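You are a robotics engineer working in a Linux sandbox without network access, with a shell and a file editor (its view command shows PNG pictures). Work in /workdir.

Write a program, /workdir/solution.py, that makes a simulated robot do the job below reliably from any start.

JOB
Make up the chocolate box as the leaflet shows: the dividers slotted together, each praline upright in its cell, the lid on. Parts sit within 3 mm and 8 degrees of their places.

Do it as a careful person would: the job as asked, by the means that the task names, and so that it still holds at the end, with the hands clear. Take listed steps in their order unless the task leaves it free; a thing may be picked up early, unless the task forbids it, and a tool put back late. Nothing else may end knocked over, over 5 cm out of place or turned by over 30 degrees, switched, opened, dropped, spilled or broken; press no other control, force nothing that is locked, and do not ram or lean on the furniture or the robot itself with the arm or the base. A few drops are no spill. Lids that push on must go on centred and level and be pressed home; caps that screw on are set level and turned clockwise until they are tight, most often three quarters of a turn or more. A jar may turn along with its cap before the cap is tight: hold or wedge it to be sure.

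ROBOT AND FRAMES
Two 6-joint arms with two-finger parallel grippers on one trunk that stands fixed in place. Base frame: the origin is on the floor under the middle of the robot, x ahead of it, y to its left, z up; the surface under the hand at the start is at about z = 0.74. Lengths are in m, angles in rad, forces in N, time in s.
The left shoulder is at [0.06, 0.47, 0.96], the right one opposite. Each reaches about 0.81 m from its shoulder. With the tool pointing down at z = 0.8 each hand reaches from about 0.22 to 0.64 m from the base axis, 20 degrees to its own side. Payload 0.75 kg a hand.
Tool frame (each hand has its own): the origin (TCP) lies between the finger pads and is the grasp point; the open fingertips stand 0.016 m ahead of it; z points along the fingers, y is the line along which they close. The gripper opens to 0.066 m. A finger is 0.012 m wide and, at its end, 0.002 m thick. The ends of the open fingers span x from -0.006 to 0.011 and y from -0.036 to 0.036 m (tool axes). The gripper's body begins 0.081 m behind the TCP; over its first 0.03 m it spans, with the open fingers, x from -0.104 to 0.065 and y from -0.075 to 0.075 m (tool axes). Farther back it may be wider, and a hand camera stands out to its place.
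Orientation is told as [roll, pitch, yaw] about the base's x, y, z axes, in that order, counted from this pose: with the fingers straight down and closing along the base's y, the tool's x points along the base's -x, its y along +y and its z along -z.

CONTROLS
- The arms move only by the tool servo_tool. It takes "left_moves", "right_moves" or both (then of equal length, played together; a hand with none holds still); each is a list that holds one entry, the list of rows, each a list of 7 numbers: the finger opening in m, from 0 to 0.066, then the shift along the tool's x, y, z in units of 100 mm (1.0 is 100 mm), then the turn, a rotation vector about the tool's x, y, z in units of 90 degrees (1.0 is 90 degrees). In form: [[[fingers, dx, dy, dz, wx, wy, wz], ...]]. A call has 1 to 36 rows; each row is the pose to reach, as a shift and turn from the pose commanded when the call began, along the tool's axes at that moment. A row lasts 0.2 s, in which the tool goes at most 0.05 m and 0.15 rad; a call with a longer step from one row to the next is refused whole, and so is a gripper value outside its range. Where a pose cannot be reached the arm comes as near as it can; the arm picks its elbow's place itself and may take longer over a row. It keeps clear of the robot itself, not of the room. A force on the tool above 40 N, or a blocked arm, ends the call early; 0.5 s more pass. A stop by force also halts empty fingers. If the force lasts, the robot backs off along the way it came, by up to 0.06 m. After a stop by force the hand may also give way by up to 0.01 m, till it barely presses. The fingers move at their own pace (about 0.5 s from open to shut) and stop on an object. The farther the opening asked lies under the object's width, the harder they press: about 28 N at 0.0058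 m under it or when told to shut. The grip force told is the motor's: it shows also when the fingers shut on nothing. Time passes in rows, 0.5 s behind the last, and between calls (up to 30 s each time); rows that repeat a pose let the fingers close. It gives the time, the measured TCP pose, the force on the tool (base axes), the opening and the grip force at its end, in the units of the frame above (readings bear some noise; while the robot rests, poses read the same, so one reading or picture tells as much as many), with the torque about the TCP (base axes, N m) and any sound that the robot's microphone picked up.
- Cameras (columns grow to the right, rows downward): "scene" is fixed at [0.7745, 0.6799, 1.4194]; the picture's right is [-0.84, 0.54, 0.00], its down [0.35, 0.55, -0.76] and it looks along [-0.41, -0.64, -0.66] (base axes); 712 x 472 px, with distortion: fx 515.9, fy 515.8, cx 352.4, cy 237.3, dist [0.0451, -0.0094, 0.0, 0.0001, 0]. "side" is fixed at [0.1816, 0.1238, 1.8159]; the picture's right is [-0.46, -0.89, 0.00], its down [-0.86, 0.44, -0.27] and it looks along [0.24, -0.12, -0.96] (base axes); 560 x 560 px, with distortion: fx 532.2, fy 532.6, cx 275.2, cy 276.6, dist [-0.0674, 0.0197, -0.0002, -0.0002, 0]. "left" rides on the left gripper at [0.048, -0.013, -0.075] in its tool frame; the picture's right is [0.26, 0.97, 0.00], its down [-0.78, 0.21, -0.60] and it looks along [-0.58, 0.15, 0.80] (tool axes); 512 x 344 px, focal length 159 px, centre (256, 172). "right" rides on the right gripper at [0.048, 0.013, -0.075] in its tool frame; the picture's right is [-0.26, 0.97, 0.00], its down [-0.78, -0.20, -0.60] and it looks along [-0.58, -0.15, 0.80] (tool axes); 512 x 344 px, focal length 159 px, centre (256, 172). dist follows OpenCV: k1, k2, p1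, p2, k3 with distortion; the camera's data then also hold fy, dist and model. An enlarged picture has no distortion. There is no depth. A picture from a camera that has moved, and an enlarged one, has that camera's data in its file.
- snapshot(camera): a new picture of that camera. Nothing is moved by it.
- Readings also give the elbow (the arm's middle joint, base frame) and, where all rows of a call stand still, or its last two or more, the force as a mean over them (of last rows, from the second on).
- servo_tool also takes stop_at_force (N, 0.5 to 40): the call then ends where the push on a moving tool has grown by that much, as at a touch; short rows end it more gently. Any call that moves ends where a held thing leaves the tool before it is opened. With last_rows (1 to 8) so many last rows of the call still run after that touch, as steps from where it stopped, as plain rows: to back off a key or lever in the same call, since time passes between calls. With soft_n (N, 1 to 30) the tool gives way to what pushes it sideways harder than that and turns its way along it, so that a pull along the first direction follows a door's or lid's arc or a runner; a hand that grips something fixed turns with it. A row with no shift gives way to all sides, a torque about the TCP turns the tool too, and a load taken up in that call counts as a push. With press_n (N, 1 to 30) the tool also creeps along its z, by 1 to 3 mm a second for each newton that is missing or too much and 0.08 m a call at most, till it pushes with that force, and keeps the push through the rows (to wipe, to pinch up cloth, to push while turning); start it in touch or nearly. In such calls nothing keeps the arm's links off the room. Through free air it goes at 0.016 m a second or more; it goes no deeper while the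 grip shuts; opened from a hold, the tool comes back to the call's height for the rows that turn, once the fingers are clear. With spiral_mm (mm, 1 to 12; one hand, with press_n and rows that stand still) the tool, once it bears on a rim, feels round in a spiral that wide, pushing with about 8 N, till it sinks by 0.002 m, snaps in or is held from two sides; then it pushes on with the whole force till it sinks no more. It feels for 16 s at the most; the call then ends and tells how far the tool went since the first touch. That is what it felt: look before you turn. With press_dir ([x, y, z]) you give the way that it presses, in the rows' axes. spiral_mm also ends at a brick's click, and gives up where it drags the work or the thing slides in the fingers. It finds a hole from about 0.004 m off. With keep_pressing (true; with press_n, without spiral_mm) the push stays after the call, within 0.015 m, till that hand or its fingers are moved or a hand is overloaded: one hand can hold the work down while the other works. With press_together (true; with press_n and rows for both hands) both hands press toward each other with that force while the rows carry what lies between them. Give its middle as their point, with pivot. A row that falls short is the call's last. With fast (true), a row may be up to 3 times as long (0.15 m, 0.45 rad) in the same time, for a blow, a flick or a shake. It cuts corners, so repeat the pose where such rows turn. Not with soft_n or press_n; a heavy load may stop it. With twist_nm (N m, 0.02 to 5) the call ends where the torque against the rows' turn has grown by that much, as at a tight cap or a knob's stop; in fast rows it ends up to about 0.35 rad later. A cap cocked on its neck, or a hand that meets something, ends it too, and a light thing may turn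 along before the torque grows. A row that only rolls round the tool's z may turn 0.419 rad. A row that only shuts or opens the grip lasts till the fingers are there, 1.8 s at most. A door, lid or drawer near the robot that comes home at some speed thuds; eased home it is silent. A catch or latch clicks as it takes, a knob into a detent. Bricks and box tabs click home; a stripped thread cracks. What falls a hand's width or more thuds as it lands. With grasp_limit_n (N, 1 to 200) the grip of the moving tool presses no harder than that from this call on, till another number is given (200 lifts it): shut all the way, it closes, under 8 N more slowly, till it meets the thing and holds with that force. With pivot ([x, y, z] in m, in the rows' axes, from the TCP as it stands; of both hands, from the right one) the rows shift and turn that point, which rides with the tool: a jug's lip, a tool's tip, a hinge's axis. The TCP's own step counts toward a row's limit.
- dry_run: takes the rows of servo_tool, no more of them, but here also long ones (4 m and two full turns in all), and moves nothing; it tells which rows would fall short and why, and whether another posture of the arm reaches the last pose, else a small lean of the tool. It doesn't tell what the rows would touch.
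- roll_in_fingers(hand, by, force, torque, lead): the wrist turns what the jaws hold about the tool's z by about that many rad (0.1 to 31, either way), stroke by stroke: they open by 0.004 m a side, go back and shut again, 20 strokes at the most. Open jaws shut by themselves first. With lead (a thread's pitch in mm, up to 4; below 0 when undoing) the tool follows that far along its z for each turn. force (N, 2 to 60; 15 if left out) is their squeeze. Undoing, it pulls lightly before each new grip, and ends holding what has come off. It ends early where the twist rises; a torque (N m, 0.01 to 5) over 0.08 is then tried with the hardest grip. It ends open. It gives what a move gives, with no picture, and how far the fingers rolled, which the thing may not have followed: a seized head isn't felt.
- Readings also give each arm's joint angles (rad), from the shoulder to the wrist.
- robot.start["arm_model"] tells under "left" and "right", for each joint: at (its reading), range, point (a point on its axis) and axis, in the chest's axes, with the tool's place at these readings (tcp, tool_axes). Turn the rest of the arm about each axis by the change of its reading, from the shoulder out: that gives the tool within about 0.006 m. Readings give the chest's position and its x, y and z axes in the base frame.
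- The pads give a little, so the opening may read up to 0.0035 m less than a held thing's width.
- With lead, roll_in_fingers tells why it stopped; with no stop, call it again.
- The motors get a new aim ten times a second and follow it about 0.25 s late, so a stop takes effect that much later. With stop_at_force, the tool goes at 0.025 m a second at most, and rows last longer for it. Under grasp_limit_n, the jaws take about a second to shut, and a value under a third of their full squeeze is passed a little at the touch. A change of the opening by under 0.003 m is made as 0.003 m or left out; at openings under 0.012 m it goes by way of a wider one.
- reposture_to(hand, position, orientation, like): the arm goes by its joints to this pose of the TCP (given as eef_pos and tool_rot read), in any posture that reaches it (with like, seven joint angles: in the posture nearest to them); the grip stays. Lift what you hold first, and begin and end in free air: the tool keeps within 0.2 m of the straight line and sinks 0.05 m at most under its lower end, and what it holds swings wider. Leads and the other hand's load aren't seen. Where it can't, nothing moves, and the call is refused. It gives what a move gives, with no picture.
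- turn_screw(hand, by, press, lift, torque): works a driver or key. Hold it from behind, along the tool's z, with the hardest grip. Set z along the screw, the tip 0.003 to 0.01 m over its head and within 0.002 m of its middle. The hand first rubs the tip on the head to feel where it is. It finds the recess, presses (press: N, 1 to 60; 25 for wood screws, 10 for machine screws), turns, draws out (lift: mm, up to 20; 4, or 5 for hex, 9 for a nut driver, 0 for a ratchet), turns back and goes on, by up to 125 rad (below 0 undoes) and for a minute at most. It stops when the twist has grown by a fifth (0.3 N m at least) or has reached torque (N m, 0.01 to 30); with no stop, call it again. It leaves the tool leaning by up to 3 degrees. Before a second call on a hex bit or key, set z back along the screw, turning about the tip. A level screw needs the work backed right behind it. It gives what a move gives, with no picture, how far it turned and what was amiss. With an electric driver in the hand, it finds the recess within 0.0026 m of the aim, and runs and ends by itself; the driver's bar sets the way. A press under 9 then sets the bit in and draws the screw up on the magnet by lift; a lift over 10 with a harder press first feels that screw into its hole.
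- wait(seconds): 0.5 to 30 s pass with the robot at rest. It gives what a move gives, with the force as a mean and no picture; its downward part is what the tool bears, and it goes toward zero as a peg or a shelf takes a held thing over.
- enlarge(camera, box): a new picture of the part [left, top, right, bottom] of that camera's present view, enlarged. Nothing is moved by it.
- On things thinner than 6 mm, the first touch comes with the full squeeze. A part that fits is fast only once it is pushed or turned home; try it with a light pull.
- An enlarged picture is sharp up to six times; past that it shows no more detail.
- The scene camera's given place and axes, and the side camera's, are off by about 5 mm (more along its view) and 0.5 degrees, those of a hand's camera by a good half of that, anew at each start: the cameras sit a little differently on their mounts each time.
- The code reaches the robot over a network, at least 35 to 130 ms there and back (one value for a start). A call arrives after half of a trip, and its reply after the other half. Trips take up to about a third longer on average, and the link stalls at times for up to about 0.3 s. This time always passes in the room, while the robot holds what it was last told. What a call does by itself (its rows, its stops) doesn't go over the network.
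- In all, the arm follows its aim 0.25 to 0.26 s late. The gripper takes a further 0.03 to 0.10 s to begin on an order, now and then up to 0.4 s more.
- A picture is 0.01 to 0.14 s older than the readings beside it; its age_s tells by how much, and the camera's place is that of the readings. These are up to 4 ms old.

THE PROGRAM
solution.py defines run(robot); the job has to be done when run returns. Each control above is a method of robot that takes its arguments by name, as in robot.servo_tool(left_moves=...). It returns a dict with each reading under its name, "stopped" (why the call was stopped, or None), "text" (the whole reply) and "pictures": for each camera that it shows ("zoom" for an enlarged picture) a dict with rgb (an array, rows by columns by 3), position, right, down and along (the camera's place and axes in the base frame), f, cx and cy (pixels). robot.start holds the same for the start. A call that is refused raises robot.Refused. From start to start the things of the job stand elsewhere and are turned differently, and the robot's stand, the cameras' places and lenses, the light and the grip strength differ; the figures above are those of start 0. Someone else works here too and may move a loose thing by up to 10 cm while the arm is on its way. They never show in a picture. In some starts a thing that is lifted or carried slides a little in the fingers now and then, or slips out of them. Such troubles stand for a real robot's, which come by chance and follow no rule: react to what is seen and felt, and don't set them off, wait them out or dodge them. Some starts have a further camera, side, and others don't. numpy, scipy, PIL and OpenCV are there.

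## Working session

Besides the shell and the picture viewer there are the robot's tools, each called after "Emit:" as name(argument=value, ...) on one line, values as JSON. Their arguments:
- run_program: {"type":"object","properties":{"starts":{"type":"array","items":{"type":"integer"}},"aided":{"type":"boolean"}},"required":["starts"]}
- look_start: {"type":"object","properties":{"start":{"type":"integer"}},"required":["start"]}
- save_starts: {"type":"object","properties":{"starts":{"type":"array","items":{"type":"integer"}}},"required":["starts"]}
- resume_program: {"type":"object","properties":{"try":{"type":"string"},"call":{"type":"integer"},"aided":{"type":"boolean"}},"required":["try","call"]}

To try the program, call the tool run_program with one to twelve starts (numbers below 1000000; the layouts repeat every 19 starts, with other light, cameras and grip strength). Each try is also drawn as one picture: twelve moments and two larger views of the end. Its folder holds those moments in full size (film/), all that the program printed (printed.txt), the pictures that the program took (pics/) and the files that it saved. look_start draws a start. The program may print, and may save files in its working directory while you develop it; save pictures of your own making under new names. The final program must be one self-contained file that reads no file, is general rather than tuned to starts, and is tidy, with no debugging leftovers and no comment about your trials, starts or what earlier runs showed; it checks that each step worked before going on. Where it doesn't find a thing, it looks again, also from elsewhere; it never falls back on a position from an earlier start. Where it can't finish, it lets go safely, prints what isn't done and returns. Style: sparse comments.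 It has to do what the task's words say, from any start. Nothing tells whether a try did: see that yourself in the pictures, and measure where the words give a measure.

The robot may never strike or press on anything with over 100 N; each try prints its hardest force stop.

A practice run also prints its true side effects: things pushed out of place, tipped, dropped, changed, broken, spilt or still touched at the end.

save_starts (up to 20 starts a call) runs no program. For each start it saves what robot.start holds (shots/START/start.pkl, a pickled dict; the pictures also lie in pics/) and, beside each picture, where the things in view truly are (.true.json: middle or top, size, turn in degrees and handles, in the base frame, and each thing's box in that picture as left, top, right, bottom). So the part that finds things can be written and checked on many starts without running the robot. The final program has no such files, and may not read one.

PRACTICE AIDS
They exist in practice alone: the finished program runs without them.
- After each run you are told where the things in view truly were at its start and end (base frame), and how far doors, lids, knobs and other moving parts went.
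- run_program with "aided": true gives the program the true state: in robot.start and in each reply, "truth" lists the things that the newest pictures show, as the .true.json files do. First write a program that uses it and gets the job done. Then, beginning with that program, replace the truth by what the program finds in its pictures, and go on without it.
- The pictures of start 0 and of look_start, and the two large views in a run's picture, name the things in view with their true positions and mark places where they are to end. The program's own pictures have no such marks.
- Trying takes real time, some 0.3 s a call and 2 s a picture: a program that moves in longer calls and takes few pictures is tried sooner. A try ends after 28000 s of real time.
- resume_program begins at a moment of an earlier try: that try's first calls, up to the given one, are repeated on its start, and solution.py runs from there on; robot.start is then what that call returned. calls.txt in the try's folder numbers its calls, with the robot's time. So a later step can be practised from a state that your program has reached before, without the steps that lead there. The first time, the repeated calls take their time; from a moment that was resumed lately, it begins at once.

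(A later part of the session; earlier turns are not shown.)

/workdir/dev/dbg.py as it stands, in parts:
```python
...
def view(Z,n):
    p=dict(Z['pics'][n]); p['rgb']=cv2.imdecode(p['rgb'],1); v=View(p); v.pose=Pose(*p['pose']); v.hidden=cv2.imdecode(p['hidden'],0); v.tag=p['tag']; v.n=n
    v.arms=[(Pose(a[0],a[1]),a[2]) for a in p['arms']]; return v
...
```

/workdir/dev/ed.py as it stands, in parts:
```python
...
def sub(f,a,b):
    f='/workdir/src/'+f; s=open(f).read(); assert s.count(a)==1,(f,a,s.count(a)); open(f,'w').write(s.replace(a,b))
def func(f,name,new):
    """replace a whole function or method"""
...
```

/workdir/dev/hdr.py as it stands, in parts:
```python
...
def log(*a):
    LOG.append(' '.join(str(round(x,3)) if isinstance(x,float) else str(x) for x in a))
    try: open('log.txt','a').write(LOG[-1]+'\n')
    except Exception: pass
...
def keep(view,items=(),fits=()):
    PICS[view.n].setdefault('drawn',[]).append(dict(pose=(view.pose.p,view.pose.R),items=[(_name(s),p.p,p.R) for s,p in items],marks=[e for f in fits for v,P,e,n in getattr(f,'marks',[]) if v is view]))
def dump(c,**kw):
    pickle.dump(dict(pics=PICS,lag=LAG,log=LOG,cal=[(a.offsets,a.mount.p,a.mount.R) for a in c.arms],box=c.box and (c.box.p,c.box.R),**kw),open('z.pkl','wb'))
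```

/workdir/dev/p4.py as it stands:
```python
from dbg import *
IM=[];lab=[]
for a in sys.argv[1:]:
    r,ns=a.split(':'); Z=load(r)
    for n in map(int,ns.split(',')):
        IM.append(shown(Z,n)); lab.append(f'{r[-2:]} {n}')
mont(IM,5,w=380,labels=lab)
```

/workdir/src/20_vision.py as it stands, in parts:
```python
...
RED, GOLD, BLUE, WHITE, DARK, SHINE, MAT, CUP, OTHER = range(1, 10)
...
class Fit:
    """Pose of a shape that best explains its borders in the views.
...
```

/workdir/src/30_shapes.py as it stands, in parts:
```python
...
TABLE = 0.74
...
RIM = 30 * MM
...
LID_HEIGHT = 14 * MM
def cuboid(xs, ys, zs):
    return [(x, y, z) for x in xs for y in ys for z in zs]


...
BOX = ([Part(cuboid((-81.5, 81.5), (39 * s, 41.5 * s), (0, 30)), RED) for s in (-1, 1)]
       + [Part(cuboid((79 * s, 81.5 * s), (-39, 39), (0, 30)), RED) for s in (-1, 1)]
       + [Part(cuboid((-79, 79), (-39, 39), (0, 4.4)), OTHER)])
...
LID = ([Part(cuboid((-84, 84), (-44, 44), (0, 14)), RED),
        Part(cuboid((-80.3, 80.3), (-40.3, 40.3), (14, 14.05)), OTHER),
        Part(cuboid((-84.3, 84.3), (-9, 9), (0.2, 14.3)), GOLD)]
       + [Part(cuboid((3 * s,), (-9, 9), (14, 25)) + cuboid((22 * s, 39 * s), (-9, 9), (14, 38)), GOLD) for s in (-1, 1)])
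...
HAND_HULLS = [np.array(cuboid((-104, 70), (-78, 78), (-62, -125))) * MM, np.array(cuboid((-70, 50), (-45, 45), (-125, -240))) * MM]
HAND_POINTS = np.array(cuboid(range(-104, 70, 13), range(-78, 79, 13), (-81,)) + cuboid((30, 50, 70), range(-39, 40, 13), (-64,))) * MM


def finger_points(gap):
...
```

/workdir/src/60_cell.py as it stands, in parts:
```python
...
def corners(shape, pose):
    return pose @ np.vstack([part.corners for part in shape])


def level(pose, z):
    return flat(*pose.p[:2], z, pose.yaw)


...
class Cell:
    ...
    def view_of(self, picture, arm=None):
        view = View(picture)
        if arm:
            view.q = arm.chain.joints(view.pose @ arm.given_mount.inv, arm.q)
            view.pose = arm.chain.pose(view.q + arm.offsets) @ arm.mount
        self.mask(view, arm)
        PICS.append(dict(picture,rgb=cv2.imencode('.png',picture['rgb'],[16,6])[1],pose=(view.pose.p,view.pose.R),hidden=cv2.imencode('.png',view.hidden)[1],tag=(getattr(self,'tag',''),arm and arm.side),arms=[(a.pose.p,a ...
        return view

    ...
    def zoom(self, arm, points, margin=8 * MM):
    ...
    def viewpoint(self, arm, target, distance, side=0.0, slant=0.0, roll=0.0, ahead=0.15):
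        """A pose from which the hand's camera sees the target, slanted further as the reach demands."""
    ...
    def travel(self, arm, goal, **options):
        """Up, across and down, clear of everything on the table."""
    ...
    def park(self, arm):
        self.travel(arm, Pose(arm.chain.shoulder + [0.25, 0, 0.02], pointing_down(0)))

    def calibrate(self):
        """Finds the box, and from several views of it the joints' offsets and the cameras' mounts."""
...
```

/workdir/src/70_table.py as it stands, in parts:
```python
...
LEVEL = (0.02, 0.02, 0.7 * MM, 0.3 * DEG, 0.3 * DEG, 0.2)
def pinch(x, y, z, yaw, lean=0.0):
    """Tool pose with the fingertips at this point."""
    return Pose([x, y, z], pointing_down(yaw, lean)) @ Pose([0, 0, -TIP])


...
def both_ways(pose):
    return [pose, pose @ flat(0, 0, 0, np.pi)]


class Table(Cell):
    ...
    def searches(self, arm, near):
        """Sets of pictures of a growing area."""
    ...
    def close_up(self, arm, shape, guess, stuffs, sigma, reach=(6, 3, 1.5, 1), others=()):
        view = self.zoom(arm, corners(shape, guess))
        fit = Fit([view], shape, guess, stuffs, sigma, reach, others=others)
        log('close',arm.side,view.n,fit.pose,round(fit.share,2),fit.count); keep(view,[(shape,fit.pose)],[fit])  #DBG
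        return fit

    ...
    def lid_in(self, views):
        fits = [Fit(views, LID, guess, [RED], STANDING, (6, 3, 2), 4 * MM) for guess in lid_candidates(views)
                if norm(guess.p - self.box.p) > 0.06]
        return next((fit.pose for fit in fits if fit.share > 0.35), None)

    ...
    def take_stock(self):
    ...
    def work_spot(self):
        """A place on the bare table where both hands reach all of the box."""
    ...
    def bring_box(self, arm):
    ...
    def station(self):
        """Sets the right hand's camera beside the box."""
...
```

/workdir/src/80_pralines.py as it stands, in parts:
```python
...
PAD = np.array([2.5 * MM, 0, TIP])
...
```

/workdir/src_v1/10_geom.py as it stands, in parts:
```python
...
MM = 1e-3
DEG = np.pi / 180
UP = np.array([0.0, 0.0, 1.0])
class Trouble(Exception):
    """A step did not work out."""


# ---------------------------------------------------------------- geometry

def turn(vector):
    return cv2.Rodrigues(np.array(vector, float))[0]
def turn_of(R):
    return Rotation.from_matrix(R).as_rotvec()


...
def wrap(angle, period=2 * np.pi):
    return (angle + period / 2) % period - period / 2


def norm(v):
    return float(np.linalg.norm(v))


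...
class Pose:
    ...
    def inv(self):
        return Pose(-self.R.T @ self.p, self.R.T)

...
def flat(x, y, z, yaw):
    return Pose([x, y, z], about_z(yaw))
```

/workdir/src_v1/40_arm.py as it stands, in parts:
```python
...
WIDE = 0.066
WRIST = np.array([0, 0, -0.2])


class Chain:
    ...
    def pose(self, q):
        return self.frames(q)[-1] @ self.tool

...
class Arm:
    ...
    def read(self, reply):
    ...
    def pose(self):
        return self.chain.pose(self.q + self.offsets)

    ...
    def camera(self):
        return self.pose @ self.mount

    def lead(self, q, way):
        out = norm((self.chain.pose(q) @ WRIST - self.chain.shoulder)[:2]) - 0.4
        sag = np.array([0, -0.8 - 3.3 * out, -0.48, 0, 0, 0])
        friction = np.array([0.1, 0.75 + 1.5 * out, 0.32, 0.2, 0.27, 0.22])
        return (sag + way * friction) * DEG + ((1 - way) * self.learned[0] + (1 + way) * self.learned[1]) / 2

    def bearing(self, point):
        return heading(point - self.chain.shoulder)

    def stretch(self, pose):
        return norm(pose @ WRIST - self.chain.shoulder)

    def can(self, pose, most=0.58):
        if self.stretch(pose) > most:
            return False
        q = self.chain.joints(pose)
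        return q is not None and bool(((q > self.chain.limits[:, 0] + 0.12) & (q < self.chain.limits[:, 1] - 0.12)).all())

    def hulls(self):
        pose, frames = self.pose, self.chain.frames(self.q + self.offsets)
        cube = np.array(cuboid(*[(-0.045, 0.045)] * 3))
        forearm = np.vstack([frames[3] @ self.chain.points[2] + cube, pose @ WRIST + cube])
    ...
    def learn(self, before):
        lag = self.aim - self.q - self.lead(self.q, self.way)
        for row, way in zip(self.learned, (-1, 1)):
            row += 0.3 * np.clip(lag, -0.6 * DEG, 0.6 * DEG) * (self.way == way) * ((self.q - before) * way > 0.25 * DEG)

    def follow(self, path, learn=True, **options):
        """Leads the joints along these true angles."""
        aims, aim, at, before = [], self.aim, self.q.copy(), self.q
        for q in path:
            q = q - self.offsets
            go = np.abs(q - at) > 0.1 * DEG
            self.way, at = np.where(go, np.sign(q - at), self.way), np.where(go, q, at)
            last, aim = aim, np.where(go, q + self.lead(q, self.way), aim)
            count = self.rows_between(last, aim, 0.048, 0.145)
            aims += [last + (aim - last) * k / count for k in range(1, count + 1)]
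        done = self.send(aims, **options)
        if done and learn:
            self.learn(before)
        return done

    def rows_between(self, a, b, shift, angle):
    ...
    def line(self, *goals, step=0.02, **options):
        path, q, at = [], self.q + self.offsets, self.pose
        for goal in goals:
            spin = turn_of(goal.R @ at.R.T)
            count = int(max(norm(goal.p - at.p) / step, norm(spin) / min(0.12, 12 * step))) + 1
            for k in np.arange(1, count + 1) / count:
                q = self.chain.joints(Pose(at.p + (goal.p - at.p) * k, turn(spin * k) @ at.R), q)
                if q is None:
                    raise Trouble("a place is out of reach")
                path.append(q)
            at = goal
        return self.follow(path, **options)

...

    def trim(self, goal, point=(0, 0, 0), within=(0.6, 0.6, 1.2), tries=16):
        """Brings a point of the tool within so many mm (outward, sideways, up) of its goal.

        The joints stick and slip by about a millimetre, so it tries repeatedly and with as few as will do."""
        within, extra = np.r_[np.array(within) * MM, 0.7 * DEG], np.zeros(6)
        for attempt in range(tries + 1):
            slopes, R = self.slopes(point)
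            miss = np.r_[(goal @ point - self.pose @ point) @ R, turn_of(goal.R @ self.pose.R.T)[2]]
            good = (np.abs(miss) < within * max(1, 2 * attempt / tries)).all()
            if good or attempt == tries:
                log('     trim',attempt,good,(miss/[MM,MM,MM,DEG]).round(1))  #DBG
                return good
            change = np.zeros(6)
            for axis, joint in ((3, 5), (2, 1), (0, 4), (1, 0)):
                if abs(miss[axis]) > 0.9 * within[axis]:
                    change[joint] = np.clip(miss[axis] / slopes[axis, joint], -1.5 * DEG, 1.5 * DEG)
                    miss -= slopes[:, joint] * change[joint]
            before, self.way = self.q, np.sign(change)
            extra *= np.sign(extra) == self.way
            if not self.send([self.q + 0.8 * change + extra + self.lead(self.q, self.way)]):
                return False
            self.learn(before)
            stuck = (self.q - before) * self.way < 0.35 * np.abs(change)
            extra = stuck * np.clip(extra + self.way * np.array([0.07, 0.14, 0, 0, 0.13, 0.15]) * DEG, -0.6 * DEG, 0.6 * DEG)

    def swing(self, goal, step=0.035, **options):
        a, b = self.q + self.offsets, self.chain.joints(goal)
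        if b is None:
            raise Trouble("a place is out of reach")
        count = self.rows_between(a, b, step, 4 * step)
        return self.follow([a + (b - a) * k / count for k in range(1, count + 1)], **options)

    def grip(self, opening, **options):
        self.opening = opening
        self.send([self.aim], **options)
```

View /workdir/v/a.png

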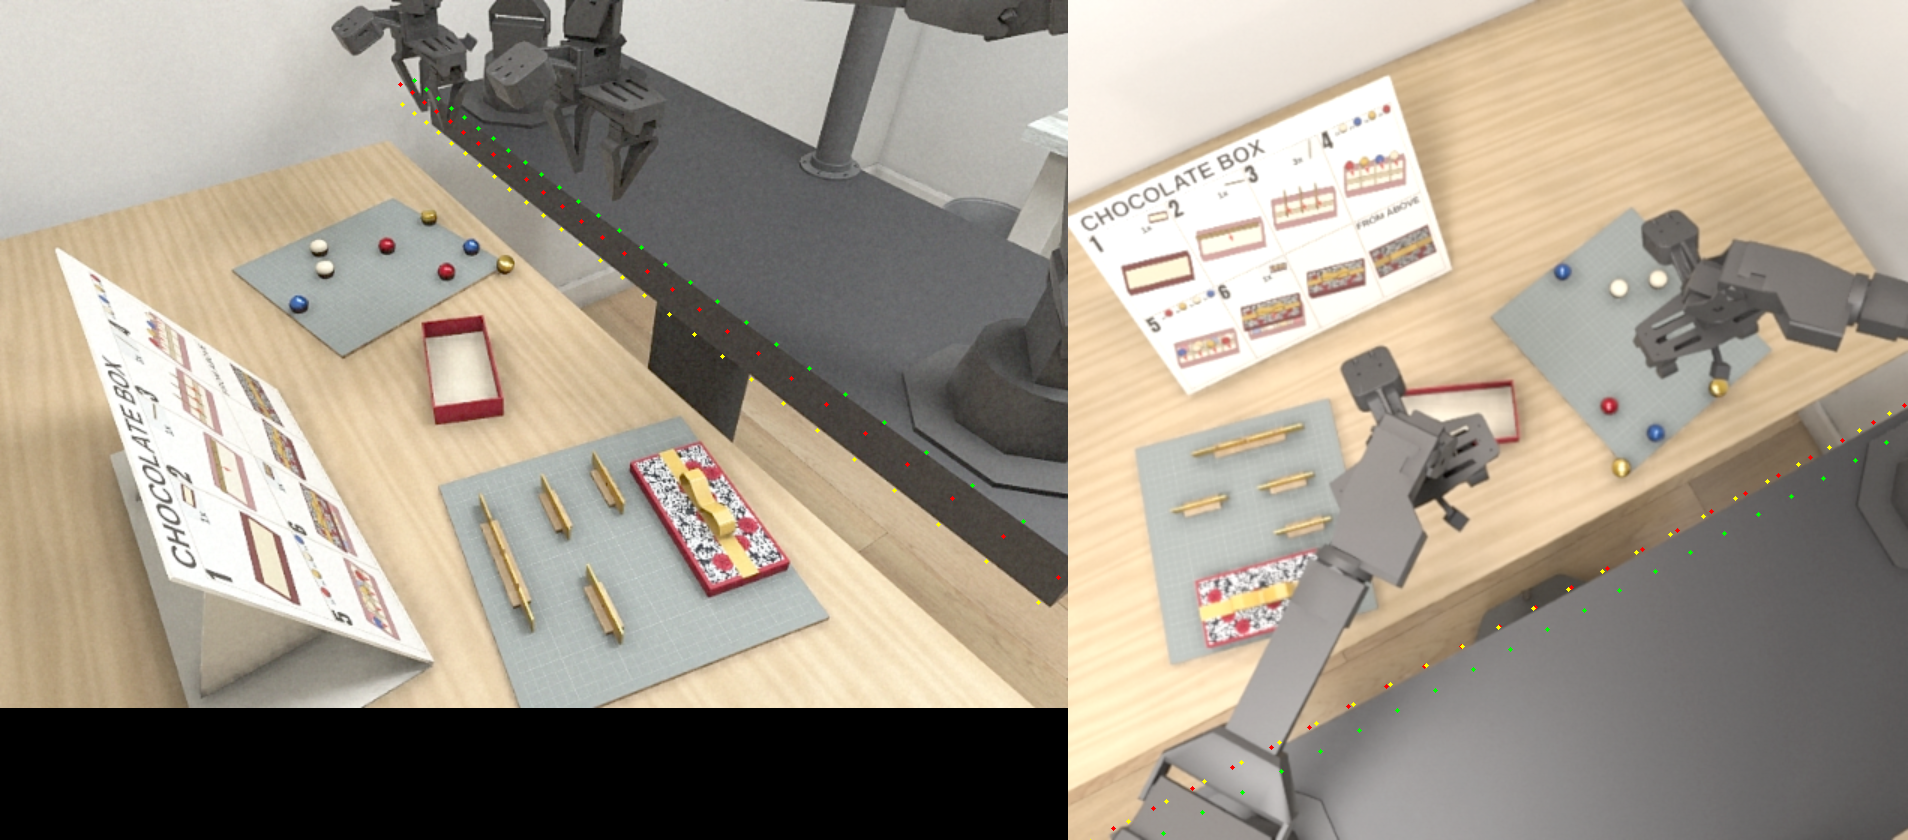

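```bash
cd /workdir && cp -r src src_v2 && cd dev && python3 - <<'E'
from ed import *
sub('10_geom.py','''    """A step did not work out."""
''','''    """A step did not work out."""


class Stopped(Trouble):
    """A move ended early; the hand has backed off."""
''')
sub('30_shapes.py','''HAND_POINTS = np.array(cuboid(range(-104, 70, 13), range(-78, 79, 13), (-81,)) + cuboid((30, 50, 70), range(-39, 40, 13), (-64,))) * MM
''','''HAND_POINTS = np.array(cuboid(range(-104, 70, 13), range(-78, 79, 13), (-81,)) + cuboid((30, 50, 70), range(-39, 40, 13), (-64,))
                       + cuboid((-104, -60, 70), (-78, 0, 78), (-100, -125)) + cuboid((-70, 50), (-45, 45), range(-145, -250, -20))) * MM
''')
sub('40_arm.py','''WRIST = np.array([0, 0, -0.2])
''','''WRIST = np.array([0, 0, -0.2])
BASE_FRONT, BASE_TOP = 0.19, 0.855
''')
func('40_arm.py','can','''
    def can(self, pose, most=0.58):
        """Whether the pose is within easy reach, clear of the robot's base and of the wrist's singular posture."""
        hand = pose @ HAND_POINTS
        if self.stretch(pose) > most or ((hand[:, 0] < BASE_FRONT) & (hand[:, 2] < BASE_TOP)).any():
            return False
        q = self.chain.joints(pose)
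        return q is not None and q[4] > 0.3 and bool(((q > self.chain.limits[:, 0] + 0.12) & (q < self.chain.limits[:, 1] - 0.12)).all())
''')
func('40_arm.py','send','''
    def play(self, aims, **options):
        """Plays joint aims as rows; tells whether they ran to their end."""
        for first in range(0, len(aims), 36):
            origin, rows = self.chain.pose(self.aim).inv, []
            for self.aim in aims[first:first + 36]:
                step = (origin @ self.chain.pose(self.aim)).vector
                rows.append([float(v) for v in (self.opening, *step[:3] * 10, *step[3:] * 2 / np.pi)])
            self.read(self.robot.servo_tool(**{self.side + "_moves": [rows]}, **options))
            if self.reply["stopped"] or "out of reach" in self.reply["text"]:
                log('STOP',self.side,self.reply["stopped"],self.force,self.reply['text'][:300])  #DBG
                return False
        return True

    def send(self, aims, **options):
        if not self.play(aims, **options):
            reason = self.reply["stopped"] or "out of reach"
            self.back_off()
            raise Stopped(f"the {self.side} arm was stopped: {reason}")

    def back_off(self):
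        """Rises a little. After a stop or a push the command is unknown, so it is reckoned anew there."""
        start = self.aim = self.q
        end = self.chain.joints(self.chain.pose(start) + UP * 0.04, start)
        self.play([start + (end - start) * k / 6 for k in range(1, 7)] if end is not None else [start])
        self.way = np.sign(self.q - start) * (np.abs(self.q - start) > 0.3 * DEG)
        self.aim = self.q + self.lead(self.q, self.way)
''')
sub('40_arm.py','''        done = self.send(aims, **options)
        if done and learn:
            self.learn(before)
        return done
''','''        self.send(aims, **options)
        self.learn(before)
''')
sub('40_arm.py','def follow(self, path, learn=True, **options):','def follow(self, path, **options):')
sub('40_arm.py','''            at = goal
        return self.follow(path, **options)''','''            at = goal
        self.follow(path, **options)''')
sub('40_arm.py','''        return self.follow([a + (b''','''        self.follow([a + (b''')
func('40_arm.py','trim','''
    def trim(self, goal, point=(0, 0, 0), within=(0.6, 0.6, 1.2), tries=16):
        """Brings a point of the tool within so many mm (outward, sideways, up) of its goal.

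        The joints stick and slip by about a millimetre, so it tries repeatedly and with as few as will do."""
        within, extra = np.r_[np.array(within) * MM, 0.7 * DEG], np.zeros(6)
        for attempt in range(tries + 1):
            slopes, R = self.slopes(point)
            miss = np.r_[(goal @ point - self.pose @ point) @ R, turn_of(goal.R @ self.pose.R.T)[2]]
            good = (np.abs(miss) < within * max(1, 2 * attempt / tries)).all()
            if good or attempt == tries or norm(miss[:3]) > 0.02:
                log('     trim',attempt,good,(miss/[MM,MM,MM,DEG]).round(1))  #DBG
                return good
            joints = np.array([4 if abs(slopes[0, 4]) > 0.11 else 2, 0, 1, 5])
            change, active = np.zeros(6), np.zeros(4, bool)
            for _ in range(3):
                active |= np.abs(miss - slopes @ change) > 0.9 * within
                change[joints[active]] = np.linalg.lstsq(slopes[active][:, joints[active]], miss[active], rcond=0.02)[0]
            change *= min(1, 1.5 * DEG / np.abs(change).max())
            before, self.way = self.q, np.sign(change)
            extra *= np.sign(extra) == self.way
            self.send([self.q + 0.8 * change + extra + self.lead(self.q, self.way)])
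            self.learn(before)
            stuck = (self.q - before) * self.way < 0.35 * np.abs(change)
            extra = stuck * np.clip(extra + self.way * np.array([0.07, 0.14, 0.1, 0, 0.13, 0.15]) * DEG, -0.6 * DEG, 0.6 * DEG)
''')
sub('60_cell.py','''            view.q = arm.chain.joints(view.pose @ arm.given_mount.inv, arm.q)
''','''            view.q = arm.chain.joints(view.pose @ arm.given_mount.inv, arm.q)
            view.q = arm.q if view.q is None else view.q
''')
E
cat > /workdir/src/85_lid.py <<'E'
# ---------------------------------------------------------------- the lid

ON_RIM = flat(0, 0, RIM, 0)
BY_BOW = pinch(-2.5 * MM, 0, LID_HEIGHT + 2.5 * MM, 0)
RESTING = (0.02, 0.02, 3 * MM, 3 * DEG, 3 * DEG, 0.2)


class LidStep:
    """The left hand takes the lid by its bow and presses it on, watched by the right hand's camera."""

    def __init__(self, table):
        self.table, self.arm = table, table.left
        self.held, self.place = None, ON_RIM

    def find(self):
        table, arm = self.table, self.arm
        arm.opening = WIDE
        for views in table.searches(arm, table.lid.p if table.lid else arm.chain.shoulder * [1, 1, 0] + [0.3, -0.08, TABLE]):
            table.lid = table.lid_in(views)
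            if table.lid:
                table.travel(arm, table.viewpoint(arm, table.lid.p + UP * LID_HEIGHT, 0.2) or arm.pose)
                fit = table.close_up(arm, LID, table.lid, [RED], RESTING)
                if fit.share > 0.4:
                    table.lid = fit.pose
                    return
        raise Trouble("the lid is not found")

    def holds(self):
        return 0.008 < self.arm.gap < 0.024

    def fetch(self):
        table, arm = self.table, self.arm
        self.find()
        ways = [way for way in both_ways(table.lid) if arm.can(way @ BY_BOW + UP * 0.05, 0.595)]
        if not ways:
            raise Trouble("the lid is out of reach")
        lid = min(ways, key=lambda way: abs(wrap(way.yaw - arm.bearing(way.p))))
        arm.opening = 0.04
        table.travel(arm, lid @ BY_BOW + UP * 0.04)
        fit = table.close_up(arm, LID, lid, [RED], RESTING)
        if fit.share < 0.4:
            return False
        goal = fit.pose @ BY_BOW
        arm.line(goal + UP * 0.02, goal, step=0.008)
        arm.trim(goal, PAD, (1.5, 1, 1), 8)
        arm.grip(0, grasp_limit_n=200)
        self.held = arm.pose.inv @ fit.pose
        log('lid gripped',arm.gap,arm.reply['left_grip_force'],self.held)  #DBG
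        if self.holds():
            arm.line(arm.pose + UP * 0.02, arm.pose + UP * 0.075, step=0.012)
        if not self.holds():
            arm.grip(0.04)
        return self.holds()

    def tool(self, height):
        return self.table.box @ self.place @ self.held.inv + UP * height


E
cat > /workdir/dev/x6.py <<'E'
def tr(r):
    return [(t['name'][-8:],t['centre'],t['yaw'],t['tilt']) for t in r.get('truth',[]) if t['name'] in('chocolate box','chocolate box lid')]
def run(robot):
    import traceback
    c=Table(robot)
    try:
        c.tag='cal'; c.calibrate()
        c.tag='survey'; c.take_stock()
        c.spot=c.work_spot()
        c.tag='box'; c.bring_box(c.left); c.park(c.left); c.station()
        c.tag='lid'; s=LidStep(c); arm=c.left
        assert s.fetch()
        s.place=min(both_ways(ON_RIM),key=lambda p:abs(wrap((c.box@p).yaw-arm.bearing(c.box.p))))
        arm.swing(s.tool(0.06),step=.025)
        def look(note):
            vs=[c.zoom(a,np.vstack([corners(BOX,c.box),corners(LID,arm.pose@s.held)])) for a in c.arms]
            out=[]
            for v in vs:
                fb=Fit([v],BOX,level(c.box,TABLE),[RED],LEVEL,(8,4,2,1),others=[(LID,arm.pose@s.held)])
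                fl=Fit([v],LID,arm.pose@s.held,[RED],(3*MM,)*3+(.05,)*3,(6,3,2,1),others=[(BOX,c.box)])
                keep(v,[(BOX,fb.pose),(LID,fl.pose)],[fb,fl]); out.append((fb,fl))
                log(note,v.n,'box',fb.pose,round(fb.share,2),fb.count,'held',arm.pose.inv@fl.pose,round(fl.share,2),fl.count,'rel',fb.pose.inv@fl.pose,arm.force)
            log('   truth',tr(robot.snapshot(camera='scene')))
            return out
        o=look('60')
        s.held=arm.pose.inv@o[0][1].pose
        for h in(0.03,0.015,0.005):
            arm.line(s.tool(h),step=.006); arm.trim(s.tool(h),s.held.p); look(str(h))
        for h in(0.002,-0.002,-0.005,-0.008,-0.011,-0.014):
            arm.line(s.tool(h),step=.003); log('at',h,(c.box@s.place).inv@arm.pose@s.held,arm.force,arm.reply['text'][-150:] if 'sound' in arm.reply['text'] or 'click' in arm.reply['text'] else '')
            if h in(-0.005,-0.014): look(str(h))
        arm.play([arm.aim]*8,press_n=20); log('pressed',(c.box@s.place).inv@arm.pose@s.held,arm.force,arm.reply['text'])
        look('pressed')
        arm.grip(0.04); arm.back_off(); arm.opening=WIDE
        c.tag='end'
        for a in c.arms:
            c.park(c.left if a is c.right else c.right)
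            for side,slant in((0,.5),(.7,.6)):
                p=c.viewpoint(a,c.box.p+UP*RIM,.2,side,slant)
                if p: c.travel(a,p); v=c.zoom(a,corners(LID,c.box@ON_RIM),.02); log('end',v.n)
            c.park(a)
    except Exception: log(traceback.format_exc()); print(traceback.format_exc()[-200:])
    finally: dump(c)
E
cd /workdir && python3 build.py dev dev/x6.py
```

```text
1827 lines
```

Emit:
run_program(starts=[19,21,24], aided=true)

```text
start 19: the program ran to its end; ended at 234 s after 186 calls; force stops 0; side effects: none; picture: runs/018_start19/film.png
truly, at the start (base frame, m): chocolate box middle [0.457, 0.015, 0.755], turned -112.0 degrees; long divider middle [0.558, 0.287, 0.756], turned -102.0 degrees; short divider middle [0.507, 0.38, 0.756], turned -102.0 degrees; short divider middle [0.482, 0.263, 0.756], turned -102.0 degrees; short divider middle [0.416, 0.267, 0.756], turned -102.0 degrees; red praline middle [0.374, -0.179, 0.756], turned -118.0 degrees; gold praline middle [0.29, -0.151, 0.753], turned -178.0 degrees; blue praline middle [0.31, -0.217, 0.757], turned -153.0 degrees; white praline middle [0.507, -0.338, 0.756], turned 77.0 degrees; blue praline middle [0.583, -0.221, 0.757], turned -34.0 degrees; white praline middle [0.521, -0.279, 0.756], turned 93.0 degrees; gold praline middle [0.326, -0.328, 0.756], turned 179.0 degrees; red praline middle [0.418, -0.289, 0.756], turned 136.0 degrees; chocolate box lid middle [0.354, 0.351, 0.765], turned -102.0 degrees; chocolate box parts board middle [0.456, -0.265, 0.743], turned -77.0 degrees; chocolate box parts board middle [0.45, 0.331, 0.746], turned -102.0 degrees
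truly, at the end (base frame, m): chocolate box middle [0.303, 0.038, 0.755], turned -90.0 degrees; long divider middle [0.558, 0.287, 0.756], turned -102.0 degrees; short divider middle [0.507, 0.38, 0.756], turned -102.0 degrees; short divider middle [0.482, 0.263, 0.756], turned -102.0 degrees; short divider middle [0.416, 0.267, 0.756], turned -102.0 degrees; red praline middle [0.374, -0.179, 0.756], turned -118.0 degrees; gold praline middle [0.29, -0.151, 0.753], turned -178.0 degrees; blue praline middle [0.31, -0.217, 0.757], turned -153.0 degrees; white praline middle [0.507, -0.338, 0.756], turned 77.0 degrees; blue praline middle [0.583, -0.221, 0.757], turned -34.0 degrees; white praline middle [0.521, -0.279, 0.756], turned 93.0 degrees; gold praline middle [0.326, -0.328, 0.756], turned 179.0 degrees; red praline middle [0.418, -0.289, 0.756], turned 136.0 degrees; chocolate box lid middle [0.307, 0.038, 0.782], turned -90.0 degrees; chocolate box parts board middle [0.45, 0.331, 0.746], turned -102.0 degrees; chocolate box parts board middle [0.456, -0.265, 0.743], turned -77.0 degrees

start 21: the program ran to its end; ended at 216 s after 180 calls; force stops 0; side effects: none; picture: runs/018_start21/film.png
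truly, at the start (base frame, m): chocolate box middle [0.465, 0.044, 0.755], turned -91.0 degrees; long divider middle [0.55, 0.292, 0.756], turned -90.0 degrees; short divider middle [0.48, 0.372, 0.756], turned -90.0 degrees; short divider middle [0.479, 0.252, 0.756], turned -90.0 degrees; short divider middle [0.414, 0.243, 0.756], turned -90.0 degrees; red praline middle [0.318, -0.335, 0.756], turned 123.0 degrees; gold praline middle [0.449, -0.388, 0.753], turned -113.0 degrees; blue praline middle [0.52, -0.281, 0.757], turned -40.0 degrees; white praline middle [0.332, -0.274, 0.756], turned 103.0 degrees; blue praline middle [0.396, -0.355, 0.757], turned -33.0 degrees; white praline middle [0.313, -0.232, 0.756], turned -174.0 degrees; gold praline middle [0.435, -0.196, 0.756], turned -34.0 degrees; red praline middle [0.586, -0.277, 0.756], turned 94.0 degrees; chocolate box lid middle [0.312, 0.249, 0.764], turned 93.0 degrees; chocolate box parts board middle [0.448, -0.24, 0.743], turned -90.0 degrees; chocolate box leaflet middle [0.722, -0.006, 0.873], turned -91.0 degrees
truly, at the end (base frame, m): chocolate box middle [0.294, 0.035, 0.755], turned -89.0 degrees; long divider middle [0.55, 0.292, 0.756], turned -90.0 degrees; short divider middle [0.48, 0.372, 0.756], turned -90.0 degrees; short divider middle [0.479, 0.252, 0.756], turned -90.0 degrees; short divider middle [0.414, 0.243, 0.756], turned -90.0 degrees; red praline middle [0.318, -0.335, 0.756], turned 123.0 degrees; gold praline middle [0.449, -0.388, 0.753], turned -113.0 degrees; blue praline middle [0.52, -0.281, 0.757], turned -40.0 degrees; white praline middle [0.332, -0.274, 0.756], turned 103.0 degrees; blue praline middle [0.396, -0.355, 0.757], turned -33.0 degrees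; white praline middle [0.313, -0.232, 0.756], turned -174.0 degrees; gold praline middle [0.435, -0.196, 0.756], turned -34.0 degrees; red praline middle [0.586, -0.277, 0.756], turned 94.0 degrees; chocolate box lid middle [0.295, 0.036, 0.776], turned 91.0 degrees; chocolate box parts board middle [0.435, 0.313, 0.746], turned -90.0 degrees; chocolate box parts board middle [0.448, -0.24, 0.743], turned -90.0 degrees

start 24: the program ran to its end; ended at 233 s after 195 calls; force stops 0; side effects: none; picture: runs/018_start24/film.png
truly, at the start (base frame, m): chocolate box middle [0.491, 0.096, 0.755], turned -26.0 degrees; long divider middle [0.572, 0.341, 0.756], turned -87.0 degrees; short divider middle [0.497, 0.417, 0.756], turned -87.0 degrees; short divider middle [0.504, 0.297, 0.756], turned -87.0 degrees; short divider middle [0.44, 0.284, 0.756], turned -87.0 degrees; red praline middle [0.36, -0.317, 0.756], turned -16.0 degrees; gold praline middle [0.561, -0.235, 0.756], turned -120.0 degrees; blue praline middle [0.465, -0.129, 0.757], turned 67.0 degrees; white praline middle [0.597, -0.033, 0.75], turned 165.0 degrees; blue praline middle [0.448, -0.336, 0.757], turned 11.0 degrees; white praline middle [0.573, -0.172, 0.756], turned 21.0 degrees; gold praline middle [0.467, -0.278, 0.756], turned -116.0 degrees; red praline middle [0.3, -0.325, 0.756], turned -123.0 degrees; chocolate box lid middle [0.374, 0.418, 0.765], turned -174.0 degrees; chocolate box parts board middle [0.443, -0.208, 0.743], turned -91.0 degrees
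truly, at the end (base frame, m): chocolate box middle [0.298, 0.038, 0.755], turned -89.0 degrees; long divider middle [0.572, 0.341, 0.756], turned -87.0 degrees; short divider middle [0.497, 0.417, 0.756], turned -87.0 degrees; short divider middle [0.504, 0.297, 0.756], turned -87.0 degrees; short divider middle [0.44, 0.284, 0.756], turned -87.0 degrees; red praline middle [0.36, -0.317, 0.756], turned -16.0 degrees; gold praline middle [0.561, -0.235, 0.756], turned -120.0 degrees; blue praline middle [0.465, -0.129, 0.757], turned 67.0 degrees; white praline middle [0.597, -0.033, 0.75], turned 165.0 degrees; blue praline middle [0.448, -0.336, 0.757], turned 11.0 degrees; white praline middle [0.573, -0.172, 0.756], turned 21.0 degrees; gold praline middle [0.467, -0.278, 0.756], turned -116.0 degrees; red praline middle [0.3, -0.325, 0.756], turned -123.0 degrees; chocolate box lid middle [0.303, 0.038, 0.782], turned 91.0 degrees; chocolate box parts board middle [0.456, 0.355, 0.746], turned -87.0 degrees; chocolate box parts board middle [0.443, -0.208, 0.743], turned -91.0 degrees
```

```bash
cd /workdir && for s in 19 21; do echo == $s; sed -n '/lid gripped/,$p' runs/018_start$s/log.txt | cut -c1-330 | grep -v "^left\|^right\|^chest\|^t:"; done; grep -B4 "lid gripped" runs/018_start24/log.txt
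```

```text
== 19
lid gripped 0.018 21.1 <[-3.1 -0.  32.1] [  0.1 179.7  -0.4]>
60 64 box <[310.8  33.1 740. ] [ 0.   0.  89.7]> 0.0 0 held <[-3.8  0.8 35.8] [   0.1 -179.8   -1.3]> 0.89 159 rel <[-0.5  1.5 87. ] [ -0.9  -2.  179.2]> [-6.6 10.8 -0.3]
60 65 box <[310.7  34.3 739.6] [-0.2 -0.4 89.7]> 0.97 328 held <[-4.8 -1.4 34. ] [   0.1 -179.8   -1.5]> 0.75 301 rel <[-2.6  2.9 89.2] [ -0.7  -2.7 179.1]> [-6.6 10.8 -0.3]
   truth [('late box', [0.308, 0.034, 0.755], -90.0, 0), (' box lid', [0.307, 0.035, 0.844], -91.0, 0)]
     trim 1 True [ 0.2 -0.2  0.2 -0.4]
0.03 66 box <[310.8  33.1 740. ] [ 0.   0.  89.7]> 0.0 0 held <[-3.3  0.3 36.1] [   0.4 -179.8   -1.5]> 0.91 160 rel <[ 0.6  0.5 59.4] [  -0.2   -0.  -179.8]> [-2.9  3.7 -2.8]
0.03 67 box <[310.5  34.2 740. ] [-0.1 -0.5 89.7]> 0.95 268 held <[-4.4 -1.  35.3] [ -0.9 179.7   1.2]> 0.82 300 rel <[-1.3  1.1 60.2] [  1.4  -0.3 179.9]> [-2.9  3.7 -2.8]
   truth [('late box', [0.308, 0.034, 0.755], -90.0, 0), (' box lid', [0.307, 0.036, 0.816], -90.0, 1)]
     trim 10 True [ 0.4 -0.7 -0.6 -0.2]
0.015 68 box <[310.8  33.1 740. ] [ 0.   0.  89.7]> 0.0 0 held <[-2.9  0.3 35.8] [   0.4 -179.8   -1.4]> 0.93 165 rel <[ 1.6  0.1 45.6] [  -0.3    0.8 -179.9]> [-1.6  4.2 -1.4]
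0.015 69 box <[310.6  34.2 740.1] [-0.1 -0.5 89.7]> 0.94 245 held <[-4.  -0.9 35. ] [ -0.7 179.9   1.1]> 0.77 263 rel <[-0.4  0.8 46.3] [  1.1  -1.1 179.9]> [-1.6  4.2 -1.4]
   truth [('late box', [0.308, 0.034, 0.755], -90.0, 0), (' box lid', [0.308, 0.036, 0.802], -90.0, 0)]
     trim 1 True [ 0.4 -0.6  0.4 -0.3]
0.005 70 box <[310.8  33.1 740. ] [ 0.   0.  89.7]> 0.0 0 held <[-4.6  0.4 35.7] [  -0.1 -179.3   -0.4]> 0.86 152 rel <[-0.2  0.1 34.6] [   0.5   -0.8 -179.6]> [ 4.4 -7.  -6.2]
0.005 71 box <[310.3  34.1 740.3] [ 0.1 -0.1 89.7]> 1.0 154 held <[-3.1 -0.  35.2] [ -0.3 179.8   0.2]> 0.8 183 rel <[ 0.4  0.1 34.8] [  -1.    -1.  -179.8]> [ 4.4 -7.  -6.2]
   truth [('late box', [0.308, 0.034, 0.755], -90.0, 0), (' box lid', [0.308, 0.036, 0.792], -90.0, 1)]
at 0.002 <[1.3 2.  3.7] [ 0.  -0.2  0.3]> [-8.  11.1  2. ] 
at -0.002 <[1.4 2.2 1.4] [ 0.2 -0.5  0.1]> [ 1.8 -3.7  6.9] 
at -0.005 <[1.1 2.  0.4] [ 0.1 -0.4  0.1]> [ 2.1 -2.7  8.2] 
-0.005 72 box <[310.8  33.1 740. ] [ 0.   0.  89.7]> 0.0 0 held <[-2.7 -0.5 35.9] [   0.  -179.2   -4.9]> 0.94 166 rel <[-0.1 -0.7 30.2] [   0.1    3.3 -179.8]> [ 2.1 -2.7  8.2]
-0.005 73 box <[310.1  34.8 740.7] [-0.1 -0.3 89.8]> 0.92 140 held <[-2.7 -1.3 35.8] [  -0.  -179.4   -5. ]> 0.82 172 rel <[-1.7 -0.7 29.6] [  -0.4    3.8 -179.8]> [ 2.1 -2.7  8.2]
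   truth [('late box', [0.307, 0.035, 0.756], -90.0, 2), (' box lid', [0.309, 0.034, 0.787], -90.0, 2)]
at -0.008 <[ 1.   2.4 -1.7] [ 0.2 -0.6  0.3]> [ 1.3 -2.4  9.1] 
at -0.011 <[ 1.5  3.1 -4.3] [ 0.4 -1.   0.3]> [ 2.8 -3.5 10.1] 
at -0.014 <[ 1.4  4.5 -6.6] [ 0.2 -0.8  0.4]> [-3.7  8.5 10.9] 
-0.014 74 box <[310.8  33.1 740. ] [ 0.   0.  89.7]> 0.0 0 held <[-2.8 -3.3 34.4] [  -0.1 -178.1  -16.1]> 0.93 166 rel <[-0.4 -0.3 24.6] [   0.2   14.2 -179. ]> [-3.7  8.5 10.9]
-0.014 75 box <[309.6  34.2 740.3] [ 0.1 -0.1 89.9]> 0.97 146 held <[-2.3 -4.  34.4] [  -0.1 -178.3  -16.2]> 0.81 163 rel <[-1.  -0.9 24.2] [  -0.3   14.3 -179.1]> [-3.7  8.5 10.9]
   truth [('late box', [0.307, 0.035, 0.755], -90.0, 0), (' box lid', [0.311, 0.034, 0.781], -90.0, 9)]
pressed <[ 2.9  5.3 -6.9] [ 0.5 -1.1  0.4]> [-4.9 10.7 21.1] t: 205.8
pressed 76 box <[306.5  33.1 740. ] [-0.  -0.  90.2]> 1.0 34 held <[-1.9 -3.7 34.4] [  -0.1 -177.9  -16.2]> 0.93 165 rel <[-1.  -5.  24.2] [ -0.1 -14.  179.3]> [-4.9 10.7 21.1]
pressed 77 box <[310.   33.1 740.3] [ 0.2 -0.1 89.9]> 0.96 145 held <[-2.2 -4.1 34.5] [  -0.2 -177.9  -16.8]> 0.81 161 rel <[-1.3 -1.1 23.9] [  -0.3   14.6 -179.2]> [-4.9 10.7 21.1]
   truth [('late box', [0.307, 0.034, 0.755], -90.0, 0), (' box lid', [0.312, 0.033, 0.781], -90.0, 9)]
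end 78
end 79
end 80
end 81
== 21
lid gripped 0.018 32.7 <[-3.  -0.  32.5] [  0.4 180.   -0.3]>
60 62 box <[302.1  31.2 740. ] [ 0.   0.  90.2]> 0.0 0 held <[-3.1 -0.8 32. ] [  0.4 179.8   0.1]> 0.89 154 rel <[ 1.5  0.5 89. ] [  -0.4    0.2 -179.9]> [-6.4 10.4 -0.9]
60 63 box <[302.8  31.6 738.9] [-0.4 -0.3 90.1]> 0.92 314 held <[-6.  -2.2 30.4] [  -0.6 -179.9   -1.6]> 0.77 303 rel <[-2.   1.9 91.7] [   0.2    2.4 -179.7]> [-6.4 10.4 -0.9]
   truth [('late box', [0.307, 0.03, 0.755], -90.0, 0), (' box lid', [0.307, 0.031, 0.846], 90.0, 0)]
     trim 4 True [ 0.2  0.1 -0.2  0.4]
0.03 64 box <[302.1  31.2 740. ] [ 0.   0.  90.2]> 0.0 0 held <[-3.  -0.4 32.3] [  0.4 179.8   0.1]> 0.89 155 rel <[ 0.2 -0.2 59.2] [  1.7   0.2 179.7]> [ 0.2 -1.7  3.4]
0.03 65 box <[302.7  31.6 739.4] [-0.2 -0.4 90.1]> 0.92 260 held <[-5.4 -1.3 31.4] [  0.1 179.3   0.9]> 0.81 288 rel <[-2.4  0.9 60.6] [  2.5  -1.1 179.5]> [ 0.2 -1.7  3.4]
   truth [('late box', [0.307, 0.03, 0.755], -90.0, 0), (' box lid', [0.307, 0.031, 0.817], 90.0, 1)]
     trim 5 True [0.4 0.  0.8 0. ]
0.015 66 box <[302.1  31.2 740. ] [ 0.   0.  90.2]> 0.0 0 held <[-2.9 -0.5 32.1] [  0.4 179.8   0.2]> 0.89 154 rel <[ 0.6 -0.1 43.3] [  1.5   0.5 179.9]> [ 4.9 -7.6 -0.7]
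0.015 67 box <[302.6  31.5 739.6] [ 0.  -0.2 90.2]> 0.94 190 held <[-3.8 -0.5 32.2] [  0.4 179.7   0.4]> 0.68 202 rel <[-0.5  0.4 43.6] [  1.8   0.2 180. ]> [ 4.9 -7.6 -0.7]
   truth [('late box', [0.307, 0.03, 0.755], -90.0, 0), (' box lid', [0.307, 0.031, 0.801], 90.0, 1)]
     trim 2 True [-0.1 -0.2 -0.1  0.1]
0.005 68 box <[302.1  31.2 740. ] [ 0.   0.  90.2]> 0.0 0 held <[-3.1 -0.6 31.6] [  0.4 179.7   0.2]> 0.89 155 rel <[ 0.  -0.4 34.8] [  1.   0. 180.]> [  5.5 -11.6  -4.2]
0.005 69 box <[302.5  31.4 739.8] [-0.  -0.1 90.1]> 0.97 149 held <[-4.1 -0.7 31.4] [  0.7 179.7   0.7]> 0.84 168 rel <[-1.2  0.1 35.2] [  -1.     0.5 -179.8]> [  5.5 -11.6  -4.2]
   truth [('late box', [0.307, 0.03, 0.755], -90.0, 0), (' box lid', [0.308, 0.03, 0.792], 90.0, 1)]
at 0.002 <[-0.3  1.   2.2] [ 0.  -0.3 -0.1]> [-5.9  8.9  4.6] 
at -0.002 <[0.6 1.8 1.8] [ 0.1 -0.2 -0.2]> [-6.1 11.6  9.5] 
at -0.005 <[1.  2.2 0.1] [ 0.1 -0.3 -0. ]> [-2.   4.5 13.1] 
-0.005 70 box <[302.1  31.2 740. ] [ 0.   0.  90.2]> 0.0 0 held <[-2.7 -1.4 32.1] [   0.  -179.9   -2.7]> 0.81 139 rel <[-0.6 -1.6 29.3] [  0.   -2.4 179.7]> [-2.   4.5 13.1]
-0.005 71 box <[303.1  30.7 739.9] [-0.  -0.1 90. ]> 0.99 149 held <[-3.2 -0.9 31.9] [ -0.  179.9   3.1]> 0.82 150 rel <[-0.5 -1.2 29.5] [  0.4  -2.9 179.8]> [-2.   4.5 13.1]
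   truth [('late box', [0.308, 0.029, 0.755], -90.0, 0), (' box lid', [0.309, 0.029, 0.787], 90.0, 2)]
at -0.008 <[ 1.4  2.8 -1.4] [ 0.2 -0.4  0. ]> [ 2.2 -3.2 14.3] 
at -0.011 <[ 1.9  3.4 -4.7] [ 0.3 -0.7  0.1]> [-2.1  6.2 15.2] 
at -0.014 <[ 2.4  4.3 -6.5] [ 0.4 -0.9  0.1]> [ 2.8 -3.3 18.4] 
-0.014 72 box <[302.1  31.2 740. ] [ 0.   0.  90.2]> 0.0 0 held <[-2.7 -3.6 30.8] [   0.1 -178.8  -13.6]> 0.84 144 rel <[-2.  -1.5 23.9] [ -0.1 -12.7 179.3]> [ 2.8 -3.3 18.4]
-0.014 73 box <[302.9  29.9 739.9] [-0.1 -0.1 90. ]> 0.97 144 held <[-1.6 -1.7 33.3] [ -1.1 179.5  13.6]> 0.85 152 rel <[ 0.4 -2.6 21.5] [  1.1 -12.9 178.8]> [ 2.8 -3.3 18.4]
   truth [('late box', [0.307, 0.029, 0.755], -90.0, 0), (' box lid', [0.311, 0.028, 0.781], 90.0, 9)]
pressed <[ 3.1  4.5 -6.6] [ 0.5 -1.   0.1]> [ 2.7 -3.  21.1] t: 188.9
pressed 74 box <[302.1  31.2 740. ] [ 0.   0.  90.2]> 0.0 0 held <[-2.7 -3.9 31. ] [   0.1 -178.6  -14.7]> 0.88 152 rel <[-2.7 -1.5 23.6] [ -0.  -13.8 179.2]> [ 2.7 -3.  21.1]
pressed 75 box <[303.   29.5 739.9] [ 0.  -0.1 90. ]> 0.97 143 held <[-1.6 -1.7 33.5] [   1.  -179.4  -14. ]> 0.8 144 rel <[ 0.2 -2.7 21.2] [  1.2 -13.1 178.8]> [ 2.7 -3.  21.1]
   truth [('late box', [0.308, 0.028, 0.755], -90.0, 0), (' box lid', [0.311, 0.028, 0.781], 90.0, 9)]
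end 76
end 77
end 78
end 79
close left 58 <[307.7  31.9 740.7] [-0.1 -0.1 89.9]> 0.99 422
close left 60 <[372.7 418.6 746.3] [-0.3  0.2  5.5]> 0.92 328
close left 61 <[373.  418.2 746.1] [-0.4  0.2  5.4]> 0.89 250
     trim 6 True [ 0.  -1.  -0.6  0.4]
lid gripped 0.018 25.7 <[-2.1 -0.6 33.2] [  -0.8 -180.    -0.1]>
```

```bash
cd /workdir/dev && python3 p4.py 018_start19:63,64,65,70,71,73,75,78,79,80 018_start21:75,76,77,78,79; grep -B5 "lid gripped" ../runs/018_start19/log.txt; sed -n '/lid gripped/,$p' ../runs/018_start24/log.txt | cut -c1-230 | grep "^at\|^0.005\|truth\|^60"
```

```text
wall 0.002
close left 60 <[310.8  33.1 740. ] [-0.  -0.2 89.7]> 0.99 419
close left 62 <[358.1 349.4 747.9] [-0.2 -0.1 77.9]> 0.92 431
close left 63 <[358.  349.3 747.6] [   0.1    0.2 -102.1]> 0.93 267
     trim 1 True [ 0.1 -0.5  0.5 -0.1]
lid gripped 0.018 21.1 <[-3.1 -0.  32.1] [  0.1 179.7  -0.4]>
60 62 box <[307.7  31.9 740. ] [ 0.   0.  89.9]> 0.0 0 held <[-4.2  0.  32.8] [  -0.8 -179.7   -0.9]> 0.9 149 rel <[-3.4  0.7 88.7] [ -0.6  -0.9 180. ]> [-6.7 11.7 -0.5]
60 63 box <[306.7  32.8 739.3] [ 0.1 -0.3 90. ]> 0.98 324 held <[-5.6 -1.4 33. ] [  0.4 179.8   1. ]> 0.79 317 rel <[-5.3  1.  89.2] [  0.6  -1.2 179.6]> [-6.7 11.7 -0.5]
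   truth [('late box', [0.31, 0.032, 0.755], -90.0, 0), (' box lid', [0.31, 0.029, 0.845], 90.0, 0)]
   truth [('late box', [0.31, 0.032, 0.755], -90.0, 0), (' box lid', [0.31, 0.033, 0.818], 90.0, 1)]
   truth [('late box', [0.31, 0.032, 0.755], -90.0, 0), (' box lid', [0.31, 0.033, 0.802], 90.0, 1)]
0.005 68 box <[307.7  31.9 740. ] [ 0.   0.  89.9]> 0.0 0 held <[-4.4 -0.3 32.6] [  -0.6 -179.7   -0.7]> 0.88 148 rel <[-0.  -0.1 35.4] [  0.4  -0.2 179.7]> [-0.7 -0.1 -1.5]
0.005 69 box <[306.5  32.3 739.9] [ 0.2 -0.  90. ]> 0.99 156 held <[-4.  -1.6 32.7] [  -1.  -179.6   -1. ]> 0.8 162 rel <[ 0.1  0.  35.4] [  0.5  -0.3 179.9]> [-0.7 -0.1 -1.5]
   truth [('late box', [0.31, 0.032, 0.755], -90.0, 0), (' box lid', [0.31, 0.033, 0.792], 90.0, 1)]
at 0.002 <[0.5 1.9 3.2] [ 0.  -0.3 -0.1]> [-0.6  0.   4.6] 
at -0.002 <[0.6 2.5 1.5] [ 0.2 -0.6  0.1]> [-2.   4.2  7.8] 
at -0.005 <[0.6 2.5 1. ] [ 0.1 -0.5  0.2]> [-5.3 10.2 12.3] 
   truth [('late box', [0.309, 0.032, 0.755], -90.0, 0), (' box lid', [0.312, 0.033, 0.788], 90.0, 0)]
at -0.008 <[ 0.8  2.9 -0.4] [ 0.1 -0.5  0.2]> [-0.3  1.5 11.4] 
at -0.011 <[ 0.9  3.6 -2.4] [ 0.2 -0.6  0.2]> [ 2.1 -1.9 13.2] 
at -0.014 <[ 1.9  4.7 -4.7] [ 0.4 -0.9  0.4]> [-1.2  2.8 13.9] 
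   truth [('late box', [0.31, 0.031, 0.755], -90.0, 0), (' box lid', [0.314, 0.032, 0.783], 90.0, 6)]
   truth [('late box', [0.31, 0.031, 0.755], -90.0, 0), (' box lid', [0.315, 0.03, 0.781], 90.0, 9)]
```

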